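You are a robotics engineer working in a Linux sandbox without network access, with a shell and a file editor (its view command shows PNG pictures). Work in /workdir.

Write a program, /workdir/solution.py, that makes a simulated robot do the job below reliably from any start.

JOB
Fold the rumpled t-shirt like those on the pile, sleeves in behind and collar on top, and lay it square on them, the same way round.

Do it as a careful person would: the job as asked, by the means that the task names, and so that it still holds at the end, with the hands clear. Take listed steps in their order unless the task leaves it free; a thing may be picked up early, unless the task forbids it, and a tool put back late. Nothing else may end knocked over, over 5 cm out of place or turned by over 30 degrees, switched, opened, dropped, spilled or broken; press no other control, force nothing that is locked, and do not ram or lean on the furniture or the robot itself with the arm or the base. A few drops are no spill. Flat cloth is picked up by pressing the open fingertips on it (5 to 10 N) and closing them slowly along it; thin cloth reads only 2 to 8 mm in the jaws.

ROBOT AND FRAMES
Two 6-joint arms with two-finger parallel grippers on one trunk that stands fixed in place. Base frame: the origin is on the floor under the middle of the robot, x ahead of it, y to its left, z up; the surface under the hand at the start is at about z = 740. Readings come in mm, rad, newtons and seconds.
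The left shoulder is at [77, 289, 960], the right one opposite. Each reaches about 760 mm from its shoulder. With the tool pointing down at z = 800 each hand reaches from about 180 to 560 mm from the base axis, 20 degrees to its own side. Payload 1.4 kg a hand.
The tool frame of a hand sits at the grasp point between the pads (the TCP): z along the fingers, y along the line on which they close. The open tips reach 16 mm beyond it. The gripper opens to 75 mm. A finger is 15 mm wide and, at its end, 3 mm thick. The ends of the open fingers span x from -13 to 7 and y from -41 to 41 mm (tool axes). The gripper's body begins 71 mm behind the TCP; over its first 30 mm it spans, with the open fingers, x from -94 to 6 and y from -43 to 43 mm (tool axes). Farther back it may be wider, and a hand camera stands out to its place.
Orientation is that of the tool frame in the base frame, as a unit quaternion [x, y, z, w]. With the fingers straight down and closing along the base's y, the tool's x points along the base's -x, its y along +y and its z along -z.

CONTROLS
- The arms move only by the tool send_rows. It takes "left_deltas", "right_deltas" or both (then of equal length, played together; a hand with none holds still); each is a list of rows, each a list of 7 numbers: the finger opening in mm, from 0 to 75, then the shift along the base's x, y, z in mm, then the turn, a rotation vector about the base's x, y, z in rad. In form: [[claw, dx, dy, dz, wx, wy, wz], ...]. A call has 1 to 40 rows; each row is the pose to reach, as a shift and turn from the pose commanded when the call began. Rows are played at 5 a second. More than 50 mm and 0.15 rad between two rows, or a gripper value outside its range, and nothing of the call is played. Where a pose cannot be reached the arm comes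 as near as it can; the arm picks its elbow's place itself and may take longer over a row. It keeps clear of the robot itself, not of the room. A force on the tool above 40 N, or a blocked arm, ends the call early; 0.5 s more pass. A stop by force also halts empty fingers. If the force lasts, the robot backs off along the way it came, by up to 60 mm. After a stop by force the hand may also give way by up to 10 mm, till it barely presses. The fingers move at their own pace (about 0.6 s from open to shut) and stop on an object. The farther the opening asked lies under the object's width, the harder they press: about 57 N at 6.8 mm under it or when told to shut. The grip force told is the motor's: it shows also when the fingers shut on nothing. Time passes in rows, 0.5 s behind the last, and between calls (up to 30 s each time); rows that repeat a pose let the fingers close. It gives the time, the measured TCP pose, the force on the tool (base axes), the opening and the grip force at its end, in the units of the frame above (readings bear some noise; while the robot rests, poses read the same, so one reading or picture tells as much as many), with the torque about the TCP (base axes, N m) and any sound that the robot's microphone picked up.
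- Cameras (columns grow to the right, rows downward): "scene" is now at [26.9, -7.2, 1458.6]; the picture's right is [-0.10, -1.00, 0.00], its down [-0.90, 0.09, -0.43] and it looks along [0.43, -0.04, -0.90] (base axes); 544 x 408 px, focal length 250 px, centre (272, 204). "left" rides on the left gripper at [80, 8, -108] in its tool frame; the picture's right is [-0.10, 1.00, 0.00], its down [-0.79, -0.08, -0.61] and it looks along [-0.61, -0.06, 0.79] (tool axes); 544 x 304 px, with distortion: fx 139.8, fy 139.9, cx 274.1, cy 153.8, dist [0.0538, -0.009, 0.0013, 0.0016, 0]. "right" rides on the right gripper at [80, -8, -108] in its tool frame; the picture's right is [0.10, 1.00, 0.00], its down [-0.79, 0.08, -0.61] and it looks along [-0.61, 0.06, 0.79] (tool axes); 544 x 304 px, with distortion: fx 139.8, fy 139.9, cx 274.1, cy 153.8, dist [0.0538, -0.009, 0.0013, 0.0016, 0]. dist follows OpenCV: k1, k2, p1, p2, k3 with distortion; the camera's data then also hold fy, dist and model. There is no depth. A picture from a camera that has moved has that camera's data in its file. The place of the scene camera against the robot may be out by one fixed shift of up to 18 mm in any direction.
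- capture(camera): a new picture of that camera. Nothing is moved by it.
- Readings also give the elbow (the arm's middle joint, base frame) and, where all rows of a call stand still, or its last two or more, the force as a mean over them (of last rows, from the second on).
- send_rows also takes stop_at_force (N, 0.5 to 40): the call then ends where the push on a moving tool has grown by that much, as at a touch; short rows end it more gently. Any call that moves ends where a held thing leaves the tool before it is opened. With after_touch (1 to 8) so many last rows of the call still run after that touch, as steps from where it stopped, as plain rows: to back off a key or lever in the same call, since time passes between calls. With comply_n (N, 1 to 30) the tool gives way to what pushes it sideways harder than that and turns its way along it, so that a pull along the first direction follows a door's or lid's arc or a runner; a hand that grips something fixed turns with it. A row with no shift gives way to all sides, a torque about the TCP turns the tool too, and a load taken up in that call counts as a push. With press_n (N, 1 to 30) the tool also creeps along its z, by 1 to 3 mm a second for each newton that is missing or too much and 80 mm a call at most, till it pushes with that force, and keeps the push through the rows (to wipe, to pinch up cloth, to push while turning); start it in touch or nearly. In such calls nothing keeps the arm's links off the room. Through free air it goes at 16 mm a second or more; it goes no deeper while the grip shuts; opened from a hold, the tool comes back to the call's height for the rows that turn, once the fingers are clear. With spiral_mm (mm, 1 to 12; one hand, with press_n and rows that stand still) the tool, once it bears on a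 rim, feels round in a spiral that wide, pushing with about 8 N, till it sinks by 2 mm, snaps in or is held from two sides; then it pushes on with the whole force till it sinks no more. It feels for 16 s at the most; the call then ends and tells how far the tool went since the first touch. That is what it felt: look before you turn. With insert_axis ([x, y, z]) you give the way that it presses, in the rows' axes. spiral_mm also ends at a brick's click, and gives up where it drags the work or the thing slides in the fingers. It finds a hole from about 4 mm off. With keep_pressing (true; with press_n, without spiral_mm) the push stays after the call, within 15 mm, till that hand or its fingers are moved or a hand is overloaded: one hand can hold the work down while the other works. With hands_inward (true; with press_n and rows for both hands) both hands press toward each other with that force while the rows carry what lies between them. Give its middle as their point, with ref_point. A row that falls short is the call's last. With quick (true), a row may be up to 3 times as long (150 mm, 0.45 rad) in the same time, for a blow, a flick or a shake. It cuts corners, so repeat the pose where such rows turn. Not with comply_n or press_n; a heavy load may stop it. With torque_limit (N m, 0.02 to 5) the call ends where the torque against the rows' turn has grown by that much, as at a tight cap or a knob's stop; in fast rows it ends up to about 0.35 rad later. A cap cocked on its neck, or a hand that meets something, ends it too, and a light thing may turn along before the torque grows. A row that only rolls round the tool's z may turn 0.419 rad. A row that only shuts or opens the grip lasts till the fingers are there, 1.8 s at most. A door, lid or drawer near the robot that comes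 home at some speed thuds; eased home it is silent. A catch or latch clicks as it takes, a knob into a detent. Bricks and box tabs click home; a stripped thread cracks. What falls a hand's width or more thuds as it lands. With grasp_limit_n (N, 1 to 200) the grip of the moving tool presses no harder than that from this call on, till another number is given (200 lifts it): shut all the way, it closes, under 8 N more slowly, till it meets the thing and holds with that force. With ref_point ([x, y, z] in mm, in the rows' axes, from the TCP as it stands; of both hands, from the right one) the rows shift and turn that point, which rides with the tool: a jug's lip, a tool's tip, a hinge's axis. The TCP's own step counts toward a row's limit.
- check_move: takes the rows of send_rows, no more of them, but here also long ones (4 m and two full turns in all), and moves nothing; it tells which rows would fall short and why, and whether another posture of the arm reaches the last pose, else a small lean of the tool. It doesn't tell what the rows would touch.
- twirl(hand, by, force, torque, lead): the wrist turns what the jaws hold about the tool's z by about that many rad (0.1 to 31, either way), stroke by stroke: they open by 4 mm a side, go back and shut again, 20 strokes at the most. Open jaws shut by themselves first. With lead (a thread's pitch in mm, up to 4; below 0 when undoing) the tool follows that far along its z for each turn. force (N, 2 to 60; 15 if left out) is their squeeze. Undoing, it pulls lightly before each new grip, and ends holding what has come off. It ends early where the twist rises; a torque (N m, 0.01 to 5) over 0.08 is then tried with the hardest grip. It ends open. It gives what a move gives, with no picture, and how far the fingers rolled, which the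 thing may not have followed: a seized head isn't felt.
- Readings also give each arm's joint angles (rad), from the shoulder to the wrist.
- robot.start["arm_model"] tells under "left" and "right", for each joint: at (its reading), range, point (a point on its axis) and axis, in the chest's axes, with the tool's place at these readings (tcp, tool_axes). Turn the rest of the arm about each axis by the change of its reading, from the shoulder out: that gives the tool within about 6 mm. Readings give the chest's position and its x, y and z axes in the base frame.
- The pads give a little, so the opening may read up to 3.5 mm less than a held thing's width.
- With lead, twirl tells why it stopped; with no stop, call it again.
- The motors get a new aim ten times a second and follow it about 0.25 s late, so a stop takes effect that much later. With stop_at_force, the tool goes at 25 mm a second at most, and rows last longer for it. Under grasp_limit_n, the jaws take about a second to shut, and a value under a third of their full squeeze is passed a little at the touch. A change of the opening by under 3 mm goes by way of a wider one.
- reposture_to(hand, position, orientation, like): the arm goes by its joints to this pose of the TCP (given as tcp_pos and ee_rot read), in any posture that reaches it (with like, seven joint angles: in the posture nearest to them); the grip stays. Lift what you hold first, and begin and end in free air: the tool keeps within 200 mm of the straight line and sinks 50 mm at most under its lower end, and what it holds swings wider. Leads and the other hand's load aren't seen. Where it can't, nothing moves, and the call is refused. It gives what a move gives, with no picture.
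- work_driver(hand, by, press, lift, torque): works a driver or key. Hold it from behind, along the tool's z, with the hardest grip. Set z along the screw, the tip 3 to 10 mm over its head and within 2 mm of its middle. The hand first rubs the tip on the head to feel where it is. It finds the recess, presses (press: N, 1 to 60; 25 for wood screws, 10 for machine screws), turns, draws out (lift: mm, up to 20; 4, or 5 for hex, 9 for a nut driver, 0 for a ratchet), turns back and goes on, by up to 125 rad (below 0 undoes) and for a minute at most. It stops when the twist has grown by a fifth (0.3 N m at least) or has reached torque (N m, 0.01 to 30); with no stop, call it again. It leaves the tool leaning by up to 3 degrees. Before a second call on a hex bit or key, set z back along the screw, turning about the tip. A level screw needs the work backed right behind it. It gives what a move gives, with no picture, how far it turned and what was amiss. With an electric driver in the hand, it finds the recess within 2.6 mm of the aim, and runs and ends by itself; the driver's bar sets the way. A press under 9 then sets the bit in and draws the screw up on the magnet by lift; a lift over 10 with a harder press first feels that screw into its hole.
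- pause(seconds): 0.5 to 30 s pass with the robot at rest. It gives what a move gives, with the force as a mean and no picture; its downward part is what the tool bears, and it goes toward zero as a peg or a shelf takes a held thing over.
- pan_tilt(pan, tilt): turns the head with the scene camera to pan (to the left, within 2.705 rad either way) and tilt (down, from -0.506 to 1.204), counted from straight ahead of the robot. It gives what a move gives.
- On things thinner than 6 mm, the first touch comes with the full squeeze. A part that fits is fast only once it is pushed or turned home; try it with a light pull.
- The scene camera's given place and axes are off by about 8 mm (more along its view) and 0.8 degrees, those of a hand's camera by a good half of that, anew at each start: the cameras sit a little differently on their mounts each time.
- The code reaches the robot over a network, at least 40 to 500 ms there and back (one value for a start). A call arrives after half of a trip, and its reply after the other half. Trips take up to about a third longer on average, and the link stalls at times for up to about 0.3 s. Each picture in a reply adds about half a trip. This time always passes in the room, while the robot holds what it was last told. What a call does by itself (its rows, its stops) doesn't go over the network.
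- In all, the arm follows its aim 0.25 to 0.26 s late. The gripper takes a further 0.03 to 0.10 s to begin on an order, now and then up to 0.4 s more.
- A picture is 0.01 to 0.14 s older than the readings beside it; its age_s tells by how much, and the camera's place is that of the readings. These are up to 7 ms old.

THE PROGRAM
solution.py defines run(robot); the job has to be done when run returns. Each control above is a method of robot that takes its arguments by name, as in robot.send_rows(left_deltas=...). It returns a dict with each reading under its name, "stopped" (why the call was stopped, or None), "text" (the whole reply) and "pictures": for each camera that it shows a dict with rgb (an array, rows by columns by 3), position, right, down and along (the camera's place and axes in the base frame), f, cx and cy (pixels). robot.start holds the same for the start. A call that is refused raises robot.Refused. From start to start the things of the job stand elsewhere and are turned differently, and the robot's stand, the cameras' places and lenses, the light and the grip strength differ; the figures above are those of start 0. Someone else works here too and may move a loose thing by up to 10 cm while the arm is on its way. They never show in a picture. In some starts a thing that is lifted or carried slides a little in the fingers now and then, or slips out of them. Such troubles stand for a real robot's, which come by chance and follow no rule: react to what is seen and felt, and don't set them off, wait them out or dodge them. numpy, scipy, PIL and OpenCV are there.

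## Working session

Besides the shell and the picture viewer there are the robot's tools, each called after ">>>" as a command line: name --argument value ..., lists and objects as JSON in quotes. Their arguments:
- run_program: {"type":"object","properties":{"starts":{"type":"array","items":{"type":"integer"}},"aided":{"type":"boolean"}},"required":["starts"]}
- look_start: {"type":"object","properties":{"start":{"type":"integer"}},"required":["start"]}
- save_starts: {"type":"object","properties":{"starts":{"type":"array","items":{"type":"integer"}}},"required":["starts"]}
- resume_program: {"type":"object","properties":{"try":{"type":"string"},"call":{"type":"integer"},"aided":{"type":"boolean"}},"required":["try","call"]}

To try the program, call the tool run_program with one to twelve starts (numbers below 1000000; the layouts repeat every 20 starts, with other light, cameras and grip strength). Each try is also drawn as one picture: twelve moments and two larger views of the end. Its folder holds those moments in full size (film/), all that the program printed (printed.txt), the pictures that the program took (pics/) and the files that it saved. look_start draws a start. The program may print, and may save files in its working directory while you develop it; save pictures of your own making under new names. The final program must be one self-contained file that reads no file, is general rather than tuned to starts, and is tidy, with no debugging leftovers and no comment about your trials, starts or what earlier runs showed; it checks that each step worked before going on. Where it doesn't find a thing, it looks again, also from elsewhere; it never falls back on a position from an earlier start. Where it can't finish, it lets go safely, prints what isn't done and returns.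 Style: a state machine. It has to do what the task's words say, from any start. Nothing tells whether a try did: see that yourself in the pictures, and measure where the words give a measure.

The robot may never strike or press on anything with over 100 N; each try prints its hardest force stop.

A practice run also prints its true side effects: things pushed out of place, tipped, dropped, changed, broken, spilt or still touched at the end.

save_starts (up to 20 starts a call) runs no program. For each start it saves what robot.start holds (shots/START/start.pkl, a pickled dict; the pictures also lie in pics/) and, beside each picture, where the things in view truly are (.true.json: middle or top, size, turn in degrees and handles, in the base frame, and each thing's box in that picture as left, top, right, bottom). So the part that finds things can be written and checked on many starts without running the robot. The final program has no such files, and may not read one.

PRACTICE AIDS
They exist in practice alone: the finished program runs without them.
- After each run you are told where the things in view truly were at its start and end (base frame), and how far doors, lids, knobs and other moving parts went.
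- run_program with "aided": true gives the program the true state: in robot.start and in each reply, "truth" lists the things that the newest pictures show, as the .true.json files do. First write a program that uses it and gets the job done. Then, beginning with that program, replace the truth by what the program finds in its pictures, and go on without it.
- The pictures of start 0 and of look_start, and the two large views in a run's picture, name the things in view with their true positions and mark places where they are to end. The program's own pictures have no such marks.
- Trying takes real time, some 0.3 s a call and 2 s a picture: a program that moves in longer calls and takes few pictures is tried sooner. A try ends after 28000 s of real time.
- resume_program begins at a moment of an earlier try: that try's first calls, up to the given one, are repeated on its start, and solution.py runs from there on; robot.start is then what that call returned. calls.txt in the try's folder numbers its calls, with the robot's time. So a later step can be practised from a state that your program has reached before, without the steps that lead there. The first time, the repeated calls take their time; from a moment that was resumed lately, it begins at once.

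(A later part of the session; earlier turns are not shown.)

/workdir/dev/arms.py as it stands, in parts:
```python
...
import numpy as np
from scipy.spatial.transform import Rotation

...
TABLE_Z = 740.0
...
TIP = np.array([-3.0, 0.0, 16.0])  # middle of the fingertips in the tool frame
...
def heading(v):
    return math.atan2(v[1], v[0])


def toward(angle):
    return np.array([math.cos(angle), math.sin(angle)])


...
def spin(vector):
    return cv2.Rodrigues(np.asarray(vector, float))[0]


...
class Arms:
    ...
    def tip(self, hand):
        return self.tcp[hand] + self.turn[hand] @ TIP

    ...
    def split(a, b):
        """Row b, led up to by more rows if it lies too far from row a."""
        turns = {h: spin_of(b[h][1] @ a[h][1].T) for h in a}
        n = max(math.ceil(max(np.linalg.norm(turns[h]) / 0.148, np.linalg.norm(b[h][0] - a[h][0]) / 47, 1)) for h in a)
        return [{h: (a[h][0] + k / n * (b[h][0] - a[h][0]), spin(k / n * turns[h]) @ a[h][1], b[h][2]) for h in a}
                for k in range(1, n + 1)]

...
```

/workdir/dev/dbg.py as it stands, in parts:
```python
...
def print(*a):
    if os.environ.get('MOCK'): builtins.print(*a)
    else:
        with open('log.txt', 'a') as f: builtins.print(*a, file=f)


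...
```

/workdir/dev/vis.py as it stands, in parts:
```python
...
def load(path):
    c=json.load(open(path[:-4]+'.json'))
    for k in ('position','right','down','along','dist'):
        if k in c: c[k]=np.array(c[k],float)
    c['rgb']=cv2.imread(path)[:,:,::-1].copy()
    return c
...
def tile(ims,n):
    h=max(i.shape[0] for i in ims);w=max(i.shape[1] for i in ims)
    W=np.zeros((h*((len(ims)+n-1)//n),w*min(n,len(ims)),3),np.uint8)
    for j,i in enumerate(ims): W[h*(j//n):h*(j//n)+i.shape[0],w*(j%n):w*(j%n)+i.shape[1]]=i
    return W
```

```bash
cd /workdir; grep -h -E "NOTE|^reach" runs/00[89]*/log.txt | cut -c1-150 | sort | awk 'NR%4==0' | head -50; ls runs/008_start20/pics | grep png | tr '\n' ' '; cat > /tmp/a.py <<'E'
import sys;sys.path.insert(0,'dev')
from vis import *
ps=sorted(glob.glob('runs/008_start22/pics/*.png'))[3:]
cv2.imwrite('view/a.png',tile([cv2.imread(p) for p in ps[1:16]],3))
E
python3 /tmp/a.py
```

```text
  NOTE ["left hand out of reach, approached as far as the arm can: row 10 (row 10: the arm would meet the robot's body; short by 14.0 mm and 0.0 rad)"
  NOTE ["left hand out of reach, approached as far as the arm can: row 10 (row 10: the arm would meet the robot's body; short by 16.0 mm and 0.0 rad)"
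  NOTE ["left hand out of reach, approached as far as the arm can: row 10 (row 10: the arm would meet the robot's body; short by 16.0 mm and 0.0 rad)"
  NOTE ["left hand out of reach, approached as far as the arm can: row 10 (row 10: the arm would meet the robot's body; short by 18.0 mm and 0.0 rad)"
  NOTE ["left hand out of reach, approached as far as the arm can: row 10 (row 10: the arm would meet the robot's body; short by 27.0 mm and 0.0 rad)"
  NOTE ["left hand out of reach, approached as far as the arm can: row 10 (row 10: the arm would meet the robot's body; short by 30.0 mm and 0.0 rad)"
  NOTE ["left hand out of reach, approached as far as the arm can: row 10 (row 10: the arm would meet the robot's body; short by 31.0 mm and 0.0 rad)"
  NOTE ["left hand out of reach, approached as far as the arm can: row 10 (row 10: the arm would meet the robot's body; short by 32.0 mm and 0.0 rad)"
  NOTE ["left hand out of reach, approached as far as the arm can: row 13 (row 13: the arm would meet the robot's body; short by 18.0 mm and 0.0 rad)"
  NOTE ["left hand out of reach, approached as far as the arm can: row 7 (row 7: the arm would meet the robot's body; short by 14.0 mm and 0.017 rad)"
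  NOTE ["left hand out of reach, approached as far as the arm can: row 9 (row 9: the arm would meet the robot's body; short by 28.0 mm and 0.0 rad)"]
  NOTE ['left hand out of reach, approached as far as the arm can: row 11 (row 11: the arm would meet the other arm; short by 21.0 mm and 0.07 rad)']
  NOTE ['left hand out of reach, approached as far as the arm can: row 11 (row 11: the arm would meet the other arm; short by 24.0 mm and 0.07 rad)']
  NOTE ['left hand out of reach, approached as far as the arm can: row 11 (row 11: the arm would meet the other arm; short by 24.0 mm and 0.07 rad)']
  NOTE ['left hand out of reach, approached as far as the arm can: row 11 (row 11: the arm would meet the other arm; short by 27.0 mm and 0.087 rad)']
reach 715 -50 t 37.7 real 44 l [ 520. -248.  810.] err [-0.5 -0.6  0.3] F [0.  0.  1.6] open 60.0 0.1
reach 715 -50 t 39.3 real 40 l [ 520. -248.  810.] err [-2.9  0.9 -2. ] F [-6.2  7.6  1.8] open 59.9 0.0
reach 715 -50 t 40.8 real 45 l [ 520. -248.  810.] err [3.1 1.2 2.5] F [-2.9  3.6  1.9] open 60.0 0.1
reach 715 -50 t 44.8 real 50 l [ 520. -248.  810.] err [-2.5 -0.3 15. ] F [-6.3  7.4  1.7] open 60.0 0.0
reach 715 -50 t 50.9 real 53 l [ 520. -248.  810.] err [ 1.4  0.6 -4.3] F [-7.   7.6  1.4] open 60.0 0.0
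reach 715 -75 t 35.1 real 41 l [ 254. -366.  876.] err [0. 0. 0.] F [0.  0.3 2.2] open 60.0 0.0
reach 715 -75 t 36.7 real 38 l [ 254. -366.  875.] err [0. 0. 0.] F [-2.5  4.3  2. ] open 59.9 0.0
reach 715 -75 t 38.0 real 42 l [ 252. -366.  874.] err [0. 0. 0.] F [ 0.5 -0.8  2.7] open 60.0 0.0
reach 715 -75 t 41.6 real 46 l [ 245. -391.  810.] err [-4.9 -0.4 19.6] F [ 1.  -0.1  3.7] open 60.0 0.1
reach 715 -75 t 47.5 real 50 l [ 253. -364.  877.] err [0. 0. 0.] F [ 0.7 -1.   1.9] open 60.0 0.1
reach 730 -50 t 43.1 real 50 l [ 529. -259.  810.] err [  1.1   7.8 -20.5] F [-5.8  8.   2. ] open 60.0 0.0
reach 730 -50 t 44.8 real 45 l [ 529. -259.  810.] err [  0.7   4.  -14.8] F [-6.4  7.3  2.5] open 59.9 0.0
reach 730 -50 t 46.6 real 50 l [ 529. -259.  810.] err [ 0.8 -2.  33.1] F [-0.2  0.   1.6] open 60.0 0.0
reach 730 -50 t 50.9 real 55 l [ 529. -259.  810.] err [-2.4  1.4 28. ] F [-0.1 -0.8  2. ] open 60.0 0.0
reach 730 -50 t 57.4 real 58 l [ 529. -259.  810.] err [ 6.7 -1.9 31.3] F [0.1 0.1 1.6] open 60.0 0.0
reach 730 -75 t 40.4 real 47 l [ 244. -414.  859.] err [0. 0. 0.] F [-0.5  8.1  9.1] open 60.0 0.1
reach 730 -75 t 42.0 real 42 l [ 245. -411.  851.] err [0. 0. 0.] F [-1.   7.2  6.4] open 59.9 0.1
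reach 730 -75 t 43.5 real 47 l [ 249. -405.  810.] err [-1.  -2.  34.7] F [-1.7  7.3  2.8] open 60.0 0.1
reach 730 -75 t 47.6 real 52 l [ 249. -405.  810.] err [-2.8  0.6 32.5] F [-2.   7.9  2.7] open 60.0 0.0
reach 730 -75 t 53.8 real 55 l [ 249. -405.  810.] err [ 3.3 -1.8 32.5] F [-3.1  8.9  1.2] open 60.0 0.1
reach 745 -50 t 48.3 real 55 l [ 539. -271.  810.] err [ 1.2  2.8 -5.2] F [-1.8  2.4  1.7] open 59.8 0.1
reach 745 -50 t 49.9 real 49 l [ 539. -271.  810.] err [-31.8  -7.5 -13. ] F [-6.1  6.4  2.1] open 59.9 0.1
reach 745 -50 t 52.3 real 56 l [ 539. -271.  810.] err [-0.5  1.7 -7.3] F [-0.3  1.9  2.4] open 60.0 0.0
reach 745 -50 t 57.0 real 61 l [ 539. -271.  810.] err [-0.8  0.  -6.4] F [-6.2  6.1  3.7] open 60.0 0.1
reach 745 -50 t 64.1 real 63 l [ 539. -271.  810.] err [-1.7 -0.3 -6.5] F [-7.   8.   3.1] open 60.0 0.0
reach 745 -75 t 45.6 real 52 l [ 250. -426.  862.] err [0. 0. 0.] F [0.2 0.9 3.4] open 59.8 0.0
reach 745 -75 t 47.3 real 47 l [ 287. -409.  863.] err [0. 0. 0.] F [17.4  8.9  6.1] open 59.9 0.0
reach 745 -75 t 49.3 real 53 l [ 254. -421.  861.] err [0. 0. 0.] F [0.4 0.7 4.5] open 60.0 0.0
reach 745 -75 t 53.7 real 57 l [ 251. -420.  861.] err [0. 0. 0.] F [-0.5  0.1  2.2] open 60.0 0.1
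reach 745 -75 t 60.4 real 60 l [ 257. -421.  859.] err [0. 0. 0.] F [-0.8  1.5  1.5] open 60.0 0.0
000_left.png 000_right.png 000_scene.png 003_scene.png 005_left.png 006_right.png 007_scene.png 011_left.png 012_right.png 013_scene.png 017_left.png 018_right.png 019_scene.png 022_left.png 023_right.png 024_scene.png 031_scene.png 035_scene.png 039_scene.png 
```

View /workdir/view/a.png

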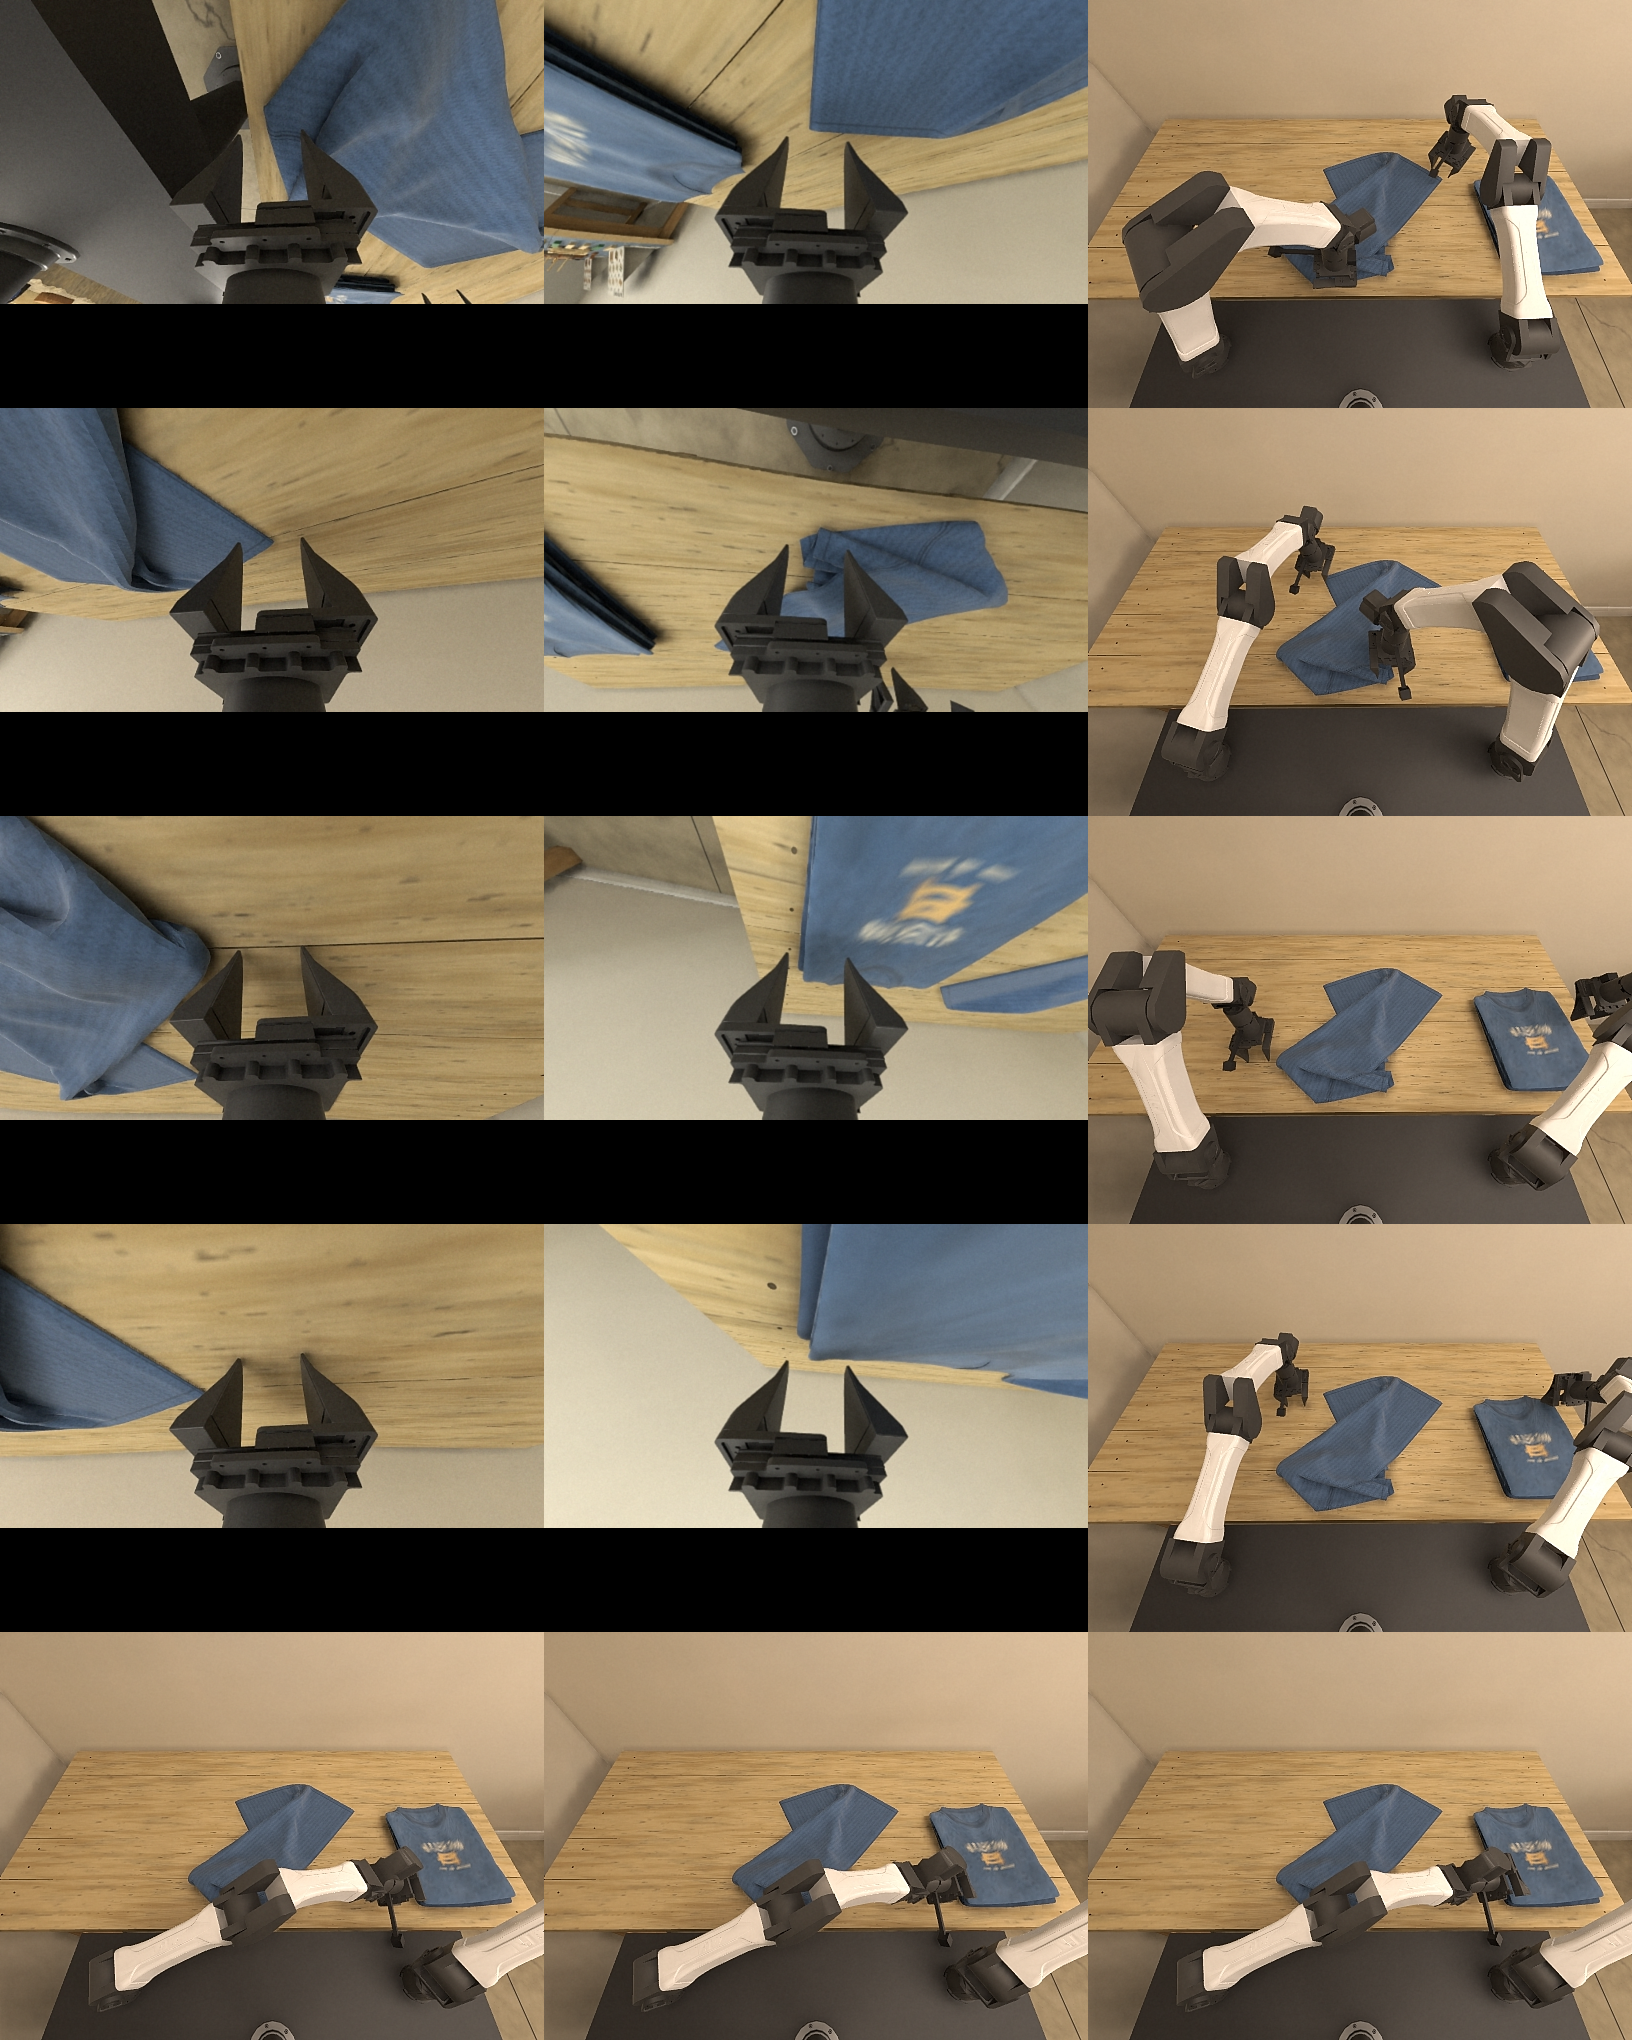

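```bash
cd /workdir; cat runs/008_start22/pics/005_left.json; echo; python3 - <<'E'
import pickle
s=pickle.load(open('shots/0/start.pkl','rb'))
print({k:(v if k!='rgb' else v.shape) for k,v in s['pictures']['left'].items()});print({k:(v if k!='rgb' else v.shape) for k,v in s['pictures']['scene'].items()})
E
cat > /tmp/a.py <<'E'
import sys;sys.path.insert(0,'dev')
from vis import *
ims=[]
for d in sorted(glob.glob('runs/00[89]*')):
    for p in [sorted(glob.glob(d+'/pics/*_scene.png'))[1],sorted(glob.glob(d+'/pics/*_left.png'))[1],sorted(glob.glob(d+'/pics/*_right.png'))[1]]:
        a=cv2.GaussianBlur(cv2.imread(p).astype(np.float32),(0,0),0.7)
        x=np.log((a[...,0]+8)/(a[...,2]+8));y=a.mean(2)
        H=np.histogram2d(y.ravel(),x.ravel(),(128,200),((0,256),(-1.25,1.25)))[0]
        im=cv2.cvtColor(np.uint8(np.clip(np.log1p(H)*50,0,255)),cv2.COLOR_GRAY2BGR)
        for v in (-0.5,0,0.25,0.5): im[::3,int(100+v*80)]=(0,0,255)
        cv2.putText(im,d[-2:]+p.split('_')[-1][0],(0,12),0,0.4,(0,255,255));ims.append(im)
cv2.imwrite('view/a.png',tile(ims,9))
E
python3 /tmp/a.py
```

```text
{"position": [241.4, 171.1, 919.4], "right": [0.996, -0.0883, -0.0114], "down": [-0.0631, -0.7909, 0.6087], "along": [-0.0627, -0.6056, -0.7934], "f": 139.8, "cx": 274.1, "cy": 153.8, "fy": 139.9, "dist": [0.0538, -0.009, 0.0013, 0.0016, 0], "model": "radial", "age_s": 0.041}
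{'position': array([ 237.4,  113.2, 1070.8]), 'right': array([ 0.1075,  0.9941, -0.0124]), 'down': array([ 0.7848, -0.0773,  0.615 ]), 'along': array([ 0.6104, -0.0758, -0.7885]), 'f': 139.8, 'cx': 274.1, 'cy': 153.8, 'fy': 139.9, 'dist': array([ 0.0538, -0.009 ,  0.0013,  0.0016,  0.    ]), 'model': 'radial', 'age_s': 0.094, 'rgb': (304, 544, 3)}
{'position': array([  26.9,   -7.2, 1458.6]), 'right': array([-0.0988, -0.9951,  0.    ]), 'down': array([-0.8995,  0.0894, -0.4276]), 'along': array([ 0.4255, -0.0423, -0.904 ]), 'f': 249.5, 'cx': 272.0, 'cy': 204.0, 'age_s': 0.078, 'rgb': (408, 544, 3)}
```

View /workdir/view/a.png

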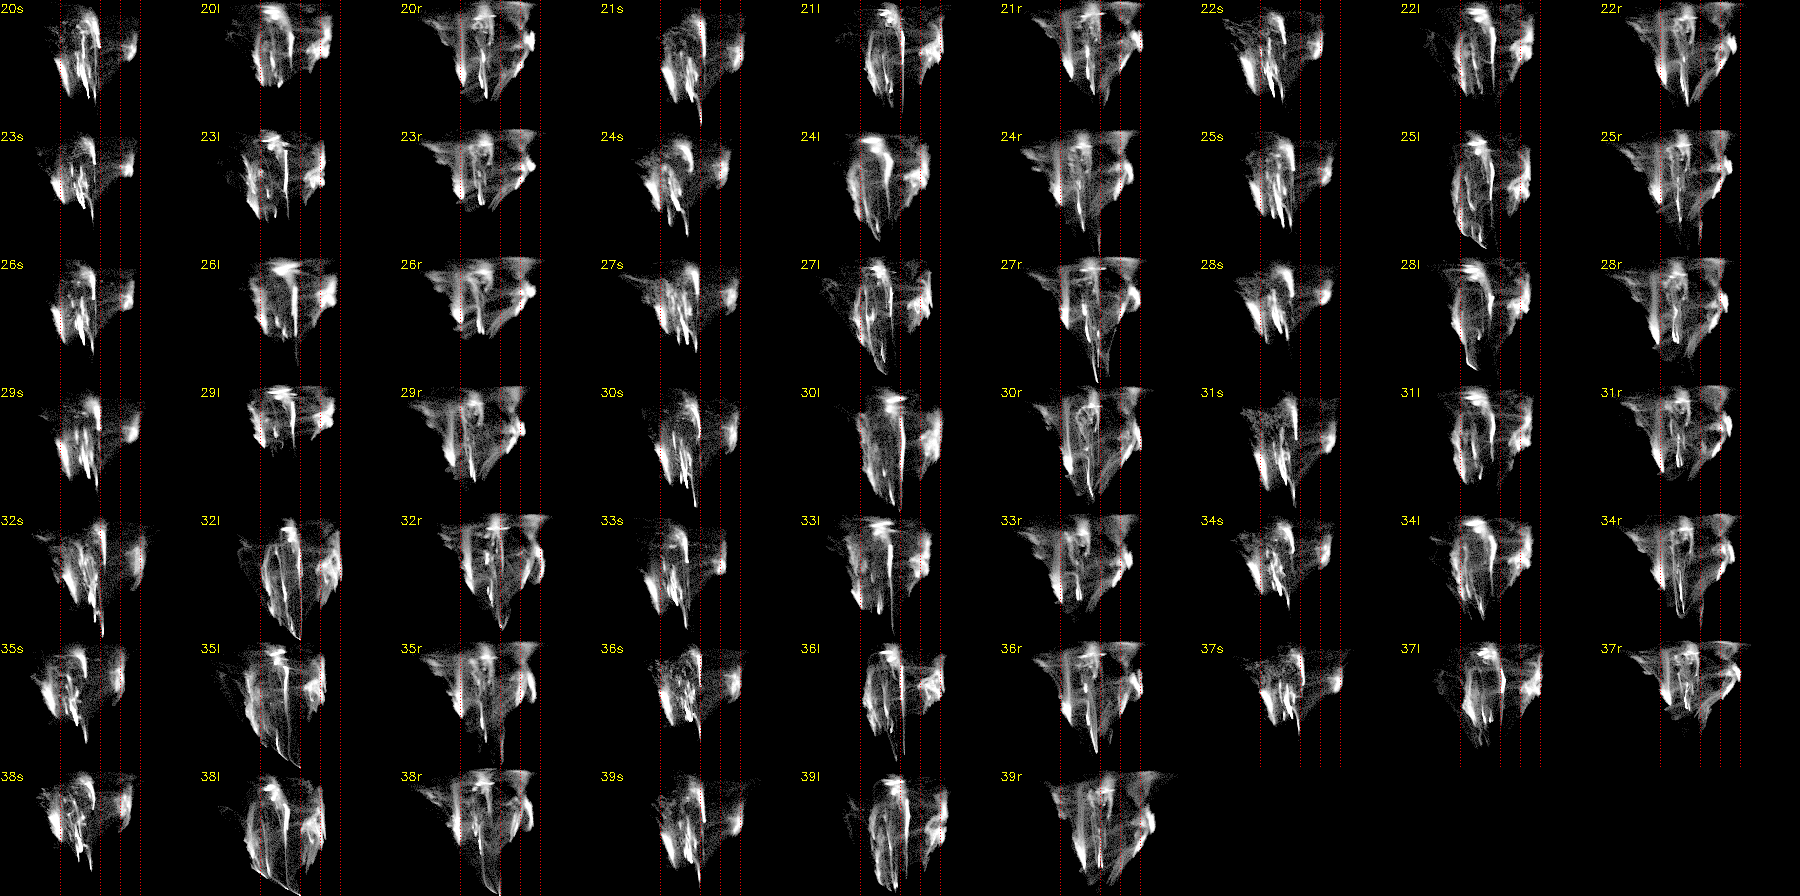

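```bash
cd /workdir; sed -i 's/^from scipy.spatial.transform import Rotation/from scipy.ndimage import map_coordinates\nfrom scipy.optimize import least_squares\nfrom scipy.spatial.transform import Rotation/' dev/arms.py
cat > dev/sight.py <<'E'


# ---------------------------------------------------------------- sight

CELL = 2.0  # mm per cell of a plan view
PLAN_LOW, PLAN_HIGH = np.array([100.0, -900.0]), np.array([1000.0, 900.0])
PLAN = np.stack(np.meshgrid(*(np.arange(a, b, CELL) for a, b in zip(PLAN_LOW, PLAN_HIGH)), indexing="ij"), -1)


def across(v):
    """The vector turned a quarter to the left."""
    v = np.asarray(v, float)
    return np.stack([-v[..., 1], v[..., 0]], -1)


def disc(radius):
    return cv2.getStructuringElement(cv2.MORPH_ELLIPSE, (2 * round(radius) + 1,) * 2)


def sample(plan, points):
    cells = (np.asarray(points, float) - PLAN_LOW) / CELL
    return map_coordinates(plan, cells.reshape(-1, 2).T, order=1, mode="nearest").reshape(cells.shape[:-1])


def depth_in(mask):
    """For each cell how far it lies inside the mask, in mm; outside it is negative."""
    inside, outside = (cv2.distanceTransform(np.uint8(m), cv2.DIST_L2, cv2.DIST_MASK_PRECISE) for m in (mask, ~mask))
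    return cv2.GaussianBlur(CELL * np.where(mask, inside - 0.5, 0.5 - outside), (0, 0), 1.0)


def filled(polygon):
    cells = np.int32(np.round(16 * (np.asarray(polygon) - PLAN_LOW)[:, ::-1] / CELL))
    return cv2.fillPoly(np.zeros(PLAN.shape[:2], np.uint8), [cells], 1, shift=4) > 0


def outlines(mask, least_area):
    """The outlines in a plan view, anticlockwise from above, the largest first."""
    found = cv2.findContours(np.uint8(mask), cv2.RETR_EXTERNAL, cv2.CHAIN_APPROX_NONE)[0]
    found = sorted((c for c in found if cv2.contourArea(c) * CELL**2 > least_area), key=cv2.contourArea, reverse=True)
    return [PLAN_LOW + CELL * c[:, 0, ::-1] for c in found]


class Picture:
    """A camera's picture, with what is cloth and what is bare table in it."""

    def __init__(self, data):
        self.rgb = np.asarray(data["rgb"])
        self.place = np.array(data["position"], float)
        self.axes = np.array([data["right"], data["down"], data["along"]], float).T
        self.lens = np.array([[data["f"], 0, data["cx"] - 0.5], [0, data.get("fy", data["f"]), data["cy"] - 0.5], [0, 0, 1]])
        self.distortion = np.array(data.get("dist", np.zeros(5)), float)
        colour = cv2.GaussianBlur(np.float32(self.rgb), (0, 0), 0.7) + 8
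        tint = np.log(colour[..., 2] / colour[..., 0])
        bluish = (tint > 0.15) & (colour[..., 2] > 60)
        self.tint = tint - (np.median(tint[bluish]) if bluish.sum() > 200 else 0.4)  # 0 on cloth, -0.9 on wood
        self.light = colour.mean(axis=2)
        sure = cv2.morphologyEx(np.uint8(self.tint > -0.25), cv2.MORPH_OPEN, np.ones((2, 2)))
        self.cloth = np.where(cv2.dilate(sure, disc(3)), self.tint + 0.5, -0.4).astype(np.float32)

    def rays(self, pixels):
        flat = cv2.undistortPoints(np.float64(pixels).reshape(-1, 1, 2), self.lens, self.distortion)[:, 0]
        return np.column_stack([flat, np.ones(len(flat))]) @ self.axes.T

    def plan(self, image, height, beyond=0):
        """An image of the scene camera as seen from straight above, true for things at this height."""
        seen = (np.dstack([PLAN, np.full(PLAN.shape[:2], TABLE_Z + height)]) - self.place) @ self.axes @ self.lens.T
        pixels = np.float32(seen[..., :2] / np.maximum(seen[..., 2:], 1.0))
        return cv2.remap(image, pixels, None, cv2.INTER_LINEAR, borderValue=beyond)

    def cloth_edges(self):
        """The pixels where cloth ends on bare table, and for each a pixel just outside."""
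        found = cv2.findContours(np.uint8(self.cloth > 0), cv2.RETR_EXTERNAL, cv2.CHAIN_APPROX_NONE)[0]
        edges, outside = [np.zeros((0, 2))], [np.zeros((0, 2))]
        for line in (np.float64(c[:, 0]) for c in found if len(c) > 60):
            along = np.roll(line, -3, 0) - np.roll(line, 3, 0)
            out = across(along) / np.maximum(np.linalg.norm(along, axis=1, keepdims=True), 1)
            tint, light = (map_coordinates(m, (line + 5 * out).T[::-1], order=1) for m in (self.tint, self.light))
            bare = (tint < -0.68) & (light > 65)
            edges.append((line + 0.5 * out)[bare])
            outside.append((line + 2 * out)[bare])
        return np.vstack(edges), np.vstack(outside)


def hit(origin, rays, height):
    """Where rays come down to a height over the table."""
    return origin[:2] + rays[:, :2] * ((origin[2] - TABLE_Z - height) / np.maximum(-rays[:, 2:], 1e-3))


def hand_offset(picture, tip, depth, thickness):
    """Matches the cloth's edges in a hand's picture with a plan view.

    Gives how far the fingertips lie, in that view, from where they are read, and the share of the edges that match.
    """
    edges, outside = (p[::3] for p in picture.cloth_edges())
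    if len(edges) < 12:
        return np.zeros(2), 0.0
    rays = picture.rays(edges)
    points = hit(picture.place, rays, thickness)
    near = np.linalg.norm(points - tip[:2], axis=1) < 200
    if near.sum() < 12:
        return np.zeros(2), 0.0
    rays, points = rays[near], points[near]
    out = hit(picture.place, picture.rays(outside[near]), thickness) - points
    slope = np.sum(out * rays[:, :2], axis=1) / np.maximum(np.linalg.norm(out, axis=1), 1e-6) / -rays[:, 2]
    doubt = 2.5 + np.linalg.norm(points - tip[:2], axis=1) / 50 + np.maximum(10 * slope, -3 * slope)

    def misses(p):
        turn = spin(p[3:])
        return sample(depth, hit(tip + p[:3] + turn @ (picture.place - tip), rays @ turn.T, thickness)) / doubt

    def costs(p):
        miss = misses(p)
        return np.concatenate([0.6 * miss / (1 + (miss / 2) ** 2) ** 0.25, p / [15, 15, 4, 0.04, 0.04, 0.04]])

    best = least_squares(costs, np.zeros(6), x_scale=[5, 5, 5, 0.03, 0.03, 0.03], max_nfev=25).x
    hand_offset.last = best
    return best[:2], float(np.mean(np.abs(misses(best)) < 1.5))
E
sed -i 's/    return map_coordinates(plan, cells.reshape(-1, 2).T, order=1, mode="nearest")/    return map_coordinates(plan, cells.reshape(-1, 2).T, float, order=1, mode="nearest")/' dev/sight.py
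cat > dev/t_reg.py <<'E'
import sys,re;sys.path.insert(0,'dev')
from vis import *
exec(open('dev/arms.py').read()+open('dev/sight.py').read())
np.set_printoptions(precision=1,suppress=True,linewidth=200)
E=[]
for d in sorted(glob.glob('runs/00[89]*')):
    log=open(d+'/log.txt').read();c=np.array(eval(re.search(r'truth (\[\[.*?\]\])',log)[1]))[:,:2]
    S=Picture(load(sorted(glob.glob(d+'/pics/*_scene.png'))[1]));m=S.plan(S.cloth,3,-1)>0
    O=outlines(m,20000);o=max(O,key=lambda o:o[:,1].mean());D=depth_in(filled(o))
    a=heading(c[1]-c[0])-heading([-69,-432])
    cs=[]
    for i,dr in((0,1.0),(1,-1.57)):
        n=o[np.linalg.norm(o-c[i],axis=1)<70];s=n@toward(a+dr);cs.append(n[s>s.max()-3].mean(0)-c[i])
    out=[]
    for h,i in(('left',1),('right',0),('left',0),('right',1)):
        v=eval(re.findall('POSE '+h+' (.*)',log)[i]);tip=np.array(v[:3])+Rotation.from_quat(v[3:]).as_matrix()@TIP
        off,q=hand_offset(Picture(load(sorted(glob.glob(d+f'/pics/*_{h}.png'))[i+1])),tip,D,3);out.append((off,q,hand_offset.last))
    print(d[-2:],'scene-true',*cs,'| reg',*[f'{o} {q:.2f} z{l[2]:.0f} r{np.degrees(np.linalg.norm(l[3:])):.0f} ' for o,q,l in out])
    E.append(np.r_[cs[0],cs[1],cs[0]-out[0][0],cs[1]-out[1][0]])
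E=np.array(E);print(E.mean(0),E.std(0))
E
time python3 dev/t_reg.py
```

```text
20 scene-true [38.  -1.8] [38.  11.7] | reg [34.3  3.6] 1.00 z-0 r1  [16.3 10.4] 0.81 z-13 r6  [28.9  1.4] 1.00 z-1 r1  [36.2 -4.7] 1.00 z-1 r3 
21 scene-true [43.8  0.2] [46.   0.8] | reg [31.9  5.3] 1.00 z1 r1  [31.8 10.1] 1.00 z1 r3  [26.2 10.8] 1.00 z-1 r1  [32.9 -5.8] 1.00 z-1 r3 
22 scene-true [ 8. -5.] [10.   9.2] | reg [2.3 9.4] 1.00 z-1 r2  [3.9 2.5] 0.99 z-1 r1  [ 9.3 13.7] 1.00 z-0 r2  [5.4 0. ] 1.00 z-1 r1 
23 scene-true [ -3.5 -13.8] [-5. -9.] | reg [-5.3 -6.1] 1.00 z-1 r1  [-2.3 -9.7] 1.00 z1 r1  [-11.6   5.8] 1.00 z-1 r1  [-17.8   9.8] 1.00 z-1 r1 
24 scene-true [2.  5.2] [ 3.  18.7] | reg [ 1.8 12.3] 1.00 z-2 r1  [ 4.6 10.2] 0.77 z-16 r8  [ 3.1 13.9] 1.00 z-1 r1  [ 0.1 20. ] 1.00 z-1 r1 
25 scene-true [ 23.5 -16.8] [ 27.  -12.4] | reg [14.9 -8.7] 1.00 z-1 r1  [ 16.2 -17. ] 0.97 z-1 r3  [12.8  2. ] 1.00 z-1 r1  [ 15.9 -21.2] 1.00 z-1 r2 
26 scene-true [ 12. -17.] [15.  -8.9] | reg [ 8.2 -2.4] 1.00 z-1 r3  [  6.6 -10.7] 1.00 z1 r1  [18.7 -8.5] 1.00 z0 r3  [  3.8 -20.1] 1.00 z-2 r2 
27 scene-true [ 4.8 -4.5] [9.  4.6] | reg [5.5 8.4] 1.00 z-2 r1  [-0.6  4.5] 1.00 z-1 r2  [1.8 1.6] 1.00 z-0 r0  [ -1.5 -13.3] 1.00 z-2 r3 
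28 scene-true [ 30.8 -14.8] [ 30.  -11.2] | reg [21.1  2.5] 1.00 z-2 r1  [ 23.2 -16. ] 0.87 z-7 r6  [26.7  6.3] 1.00 z-1 r1  [16.1  0.1] 1.00 z-0 r1 
29 scene-true [  2.9 -20.3] [ 3.  -6.3] | reg [-13.8   1.8] 1.00 z-3 r2  [  4.8 -16.8] 0.76 z-16 r10  [11.4  8.4] 1.00 z-2 r1  [-1.9 -1. ] 1.00 z-0 r1 
30 scene-true [25.  -5.7] [21.  -5.7] | reg [19.9 -3.6] 1.00 z-0 r1  [  5.7 -16.3] 0.96 z-2 r3  [6.2 0.6] 1.00 z-0 r1  [ 12.9 -19.9] 0.99 z-3 r2 
31 scene-true [ -1.2 -21. ] [ -6.  -15.6] | reg [-10.  -8.] 1.00 z-2 r2  [-11.4 -23.2] 0.87 z-7 r5  [-11.5   8.7] 1.00 z-0 r2  [-14.4 -14.1] 1.00 z-1 r2 
32 scene-true [ 20.  -19.1] [ 19.  -14.9] | reg [17.2 -4.2] 1.00 z-1 r1  [ 27.5 -26. ] 0.92 z-2 r5  [14.3 -4.2] 1.00 z-0 r0  [ 20.  -13.1] 1.00 z-1 r4 
33 scene-true [-0.5  0.2] [ 4.  15.7] | reg [ 8.5 -1.3] 1.00 z0 r1  [ 3.7 -1.8] 0.69 z-20 r10  [-6.2  8.7] 1.00 z2 r1  [-6.9 12.1] 1.00 z-1 r1 
34 scene-true [ 12.1 -32.1] [ 21.  -23.2] | reg [  5.5 -18.2] 1.00 z-1 r2  [ 17.8 -26. ] 0.96 z-1 r3  [  8.7 -22.3] 1.00 z-0 r2  [  9.1 -22.3] 1.00 z-0 r1 
35 scene-true [ -9.9 -15.1] [-6.  -0.3] | reg [ -4.5 -11.9] 1.00 z-0 r0  [-6.9 -4.7] 0.99 z-1 r1  [-15.   -8.1] 1.00 z-2 r1  [ -6.9 -11.5] 0.97 z-1 r2 
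36 scene-true [-8.5 -9.2] [-10.   -1.2] | reg [-11.9   3.4] 1.00 z-2 r3  [-22.2  -9.1] 1.00 z-1 r1  [-13.9  20.3] 1.00 z-0 r3  [-13.8 -11.5] 1.00 z-2 r2 
37 scene-true [-22.6  -2.1] [-17.   10.6] | reg [-25.7   9.2] 1.00 z-4 r2  [-14.2   1.6] 1.00 z-0 r0  [-23.7  17.5] 1.00 z-0 r2  [-15.8   6.6] 1.00 z-1 r1 
38 scene-true [ 10.3 -20. ] [11.  -5.2] | reg [  9.  -12.1] 1.00 z-1 r1  [ 7.1 -8.9] 0.97 z-1 r2  [ 4.9 -6. ] 0.94 z-1 r2  [ 11.2 -12.6] 0.99 z-3 r3 
39 scene-true [9.8 5.2] [13. 14.] | reg [5.6 5.1] 1.00 z-1 r2  [-4.1  5. ] 0.87 z-9 r5  [-2.1  7.1] 1.00 z-1 r2  [0. 0.] 0.00 z-1 r2 
[  9.8 -10.4  11.3  -1.4   4.1  -9.6   5.9   5.6] [16.2  9.8 16.  11.5  5.6  6.   7.6  5.4]
real	0m4.994s
user	0m4.806s
sys	0m0.365s
```

```bash
cd /workdir; python3 dev/last.py 008 -i 1 -n 4 -s 0.9 -r 170,760,-790,-290 -z 777 -k 20,21,22,23,24,25,26,27
```

```text
(no output)
```

View /workdir/view/a.png

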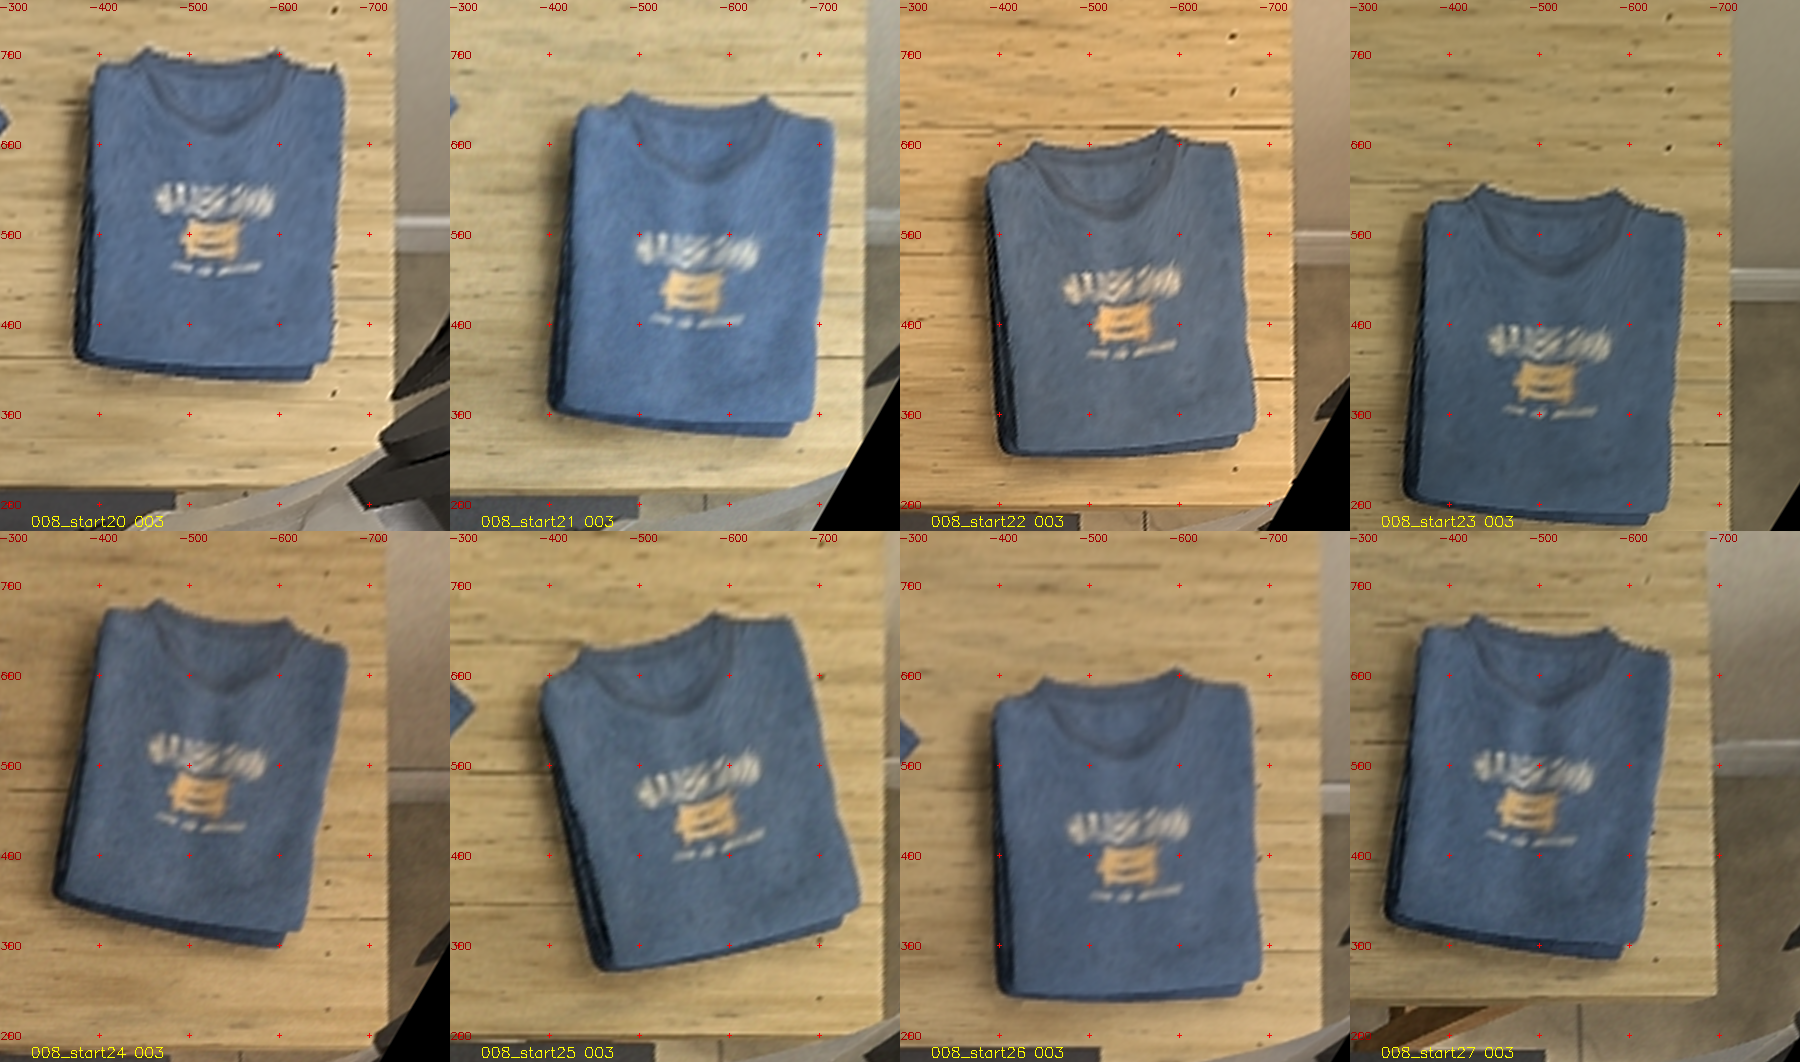

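```bash
cd /workdir; tail -22 runs/006_start13/solution.py | cut -c1-260; python3 dev/last.py 006 -i=-1 -n 4 -s 0.4; cp view/a.png view/b.png;  python3 dev/last.py 008,009 -i 1 -n 3 -s 0.85 -r 130,850,-400,330 -k 20,22,27,33,35,30; grep -h -E "^up" runs/006*/log.txt runs/006*/printed.txt | cut -c1-140
```

```text
        b.go(W(270, 1490, 2.0), W(270, 1490, 2.0, rows=3), W(270, 1400, 1.7), W(520, 1150, 1.0), W(770, 900, 1.1), W(640, 770, 0.6), speed=200)
    elif var == 3:
        b.go(W(250, 1490, 2.0), W(250, 1490, 2.0, rows=3), W(250, 1400, 1.7), speed=200)
        b.go(W(560, 1170, 1.0), W(780, 1000, 1.3), W(770, 880, 1.1), W(660, 770, 0.6), speed=600, turn=0.4, quick=True)
    elif var == 6:
        b.go(W(330, 1490, 1.9), W(645, 1440, 2.1), W(740, 1280, 1.75), W(500, 1000, 0.8), W(240, 770, 0.1), speed=690, turn=0.4, quick=True)
    elif var == 13:
        b.go(W(330, 1490, 1.9), W(645, 1440, 2.1), W(645, 1440, 2.1), W(740, 1250, 1.7), W(600, 1050, 1.0), W(240, 770, 0.1, speed=300), speed=690, turn=0.4, quick=True)
    elif var == 9:
        b.go(W(625, 1460, 2.1), W(625, 1460, 2.1, rows=3), W(670, 1390, 1.95), W(450, 1170, 1.0), W(240, 960, 0.2), W(430, 770, 0.2), speed=220)
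    elif var in (2, 5):
        def S(xy, z, ang, **k):
            n = np.array([np.sin(ang), np.cos(ang)]) * 220; out = dict(k)
            for h in HANDS:
                p = P(np.array(xy) + SIDE[h] * n, z); out[h] = (p, lean(h, p, margin=0.25, least=np.interp(z, [760, 1450], [0, 1.85])), None)
            return out
        b.go(S([400, 0], 1460, 0.7), S([400, 0], 1460, 1.2), speed=200)
        b.go(S([410, 300], 1440, 1.45), S([420, 370], 1300, 1.5), *([S([440, 370], 1150, 1.55)] if var == 5 else []), S([460, 150], 1020, 1.55), S([460, -80], 770, 1.55), speed=690, turn=0.4, quick=True)
    b.show('laid'); b.snap(); b.state()
    b.go({h: (None, None, 40) for h in HANDS}, {h: (b.tip(h) + [0, 0, 100], None, None) for h in HANDS})
    b.go({h: (P([380, 300 * SIDE[h]], 950), orient(0, 0.2), None) for h in HANDS}, speed=240)
    b.park(); b.show('end'); b.snap(); b.state()
```

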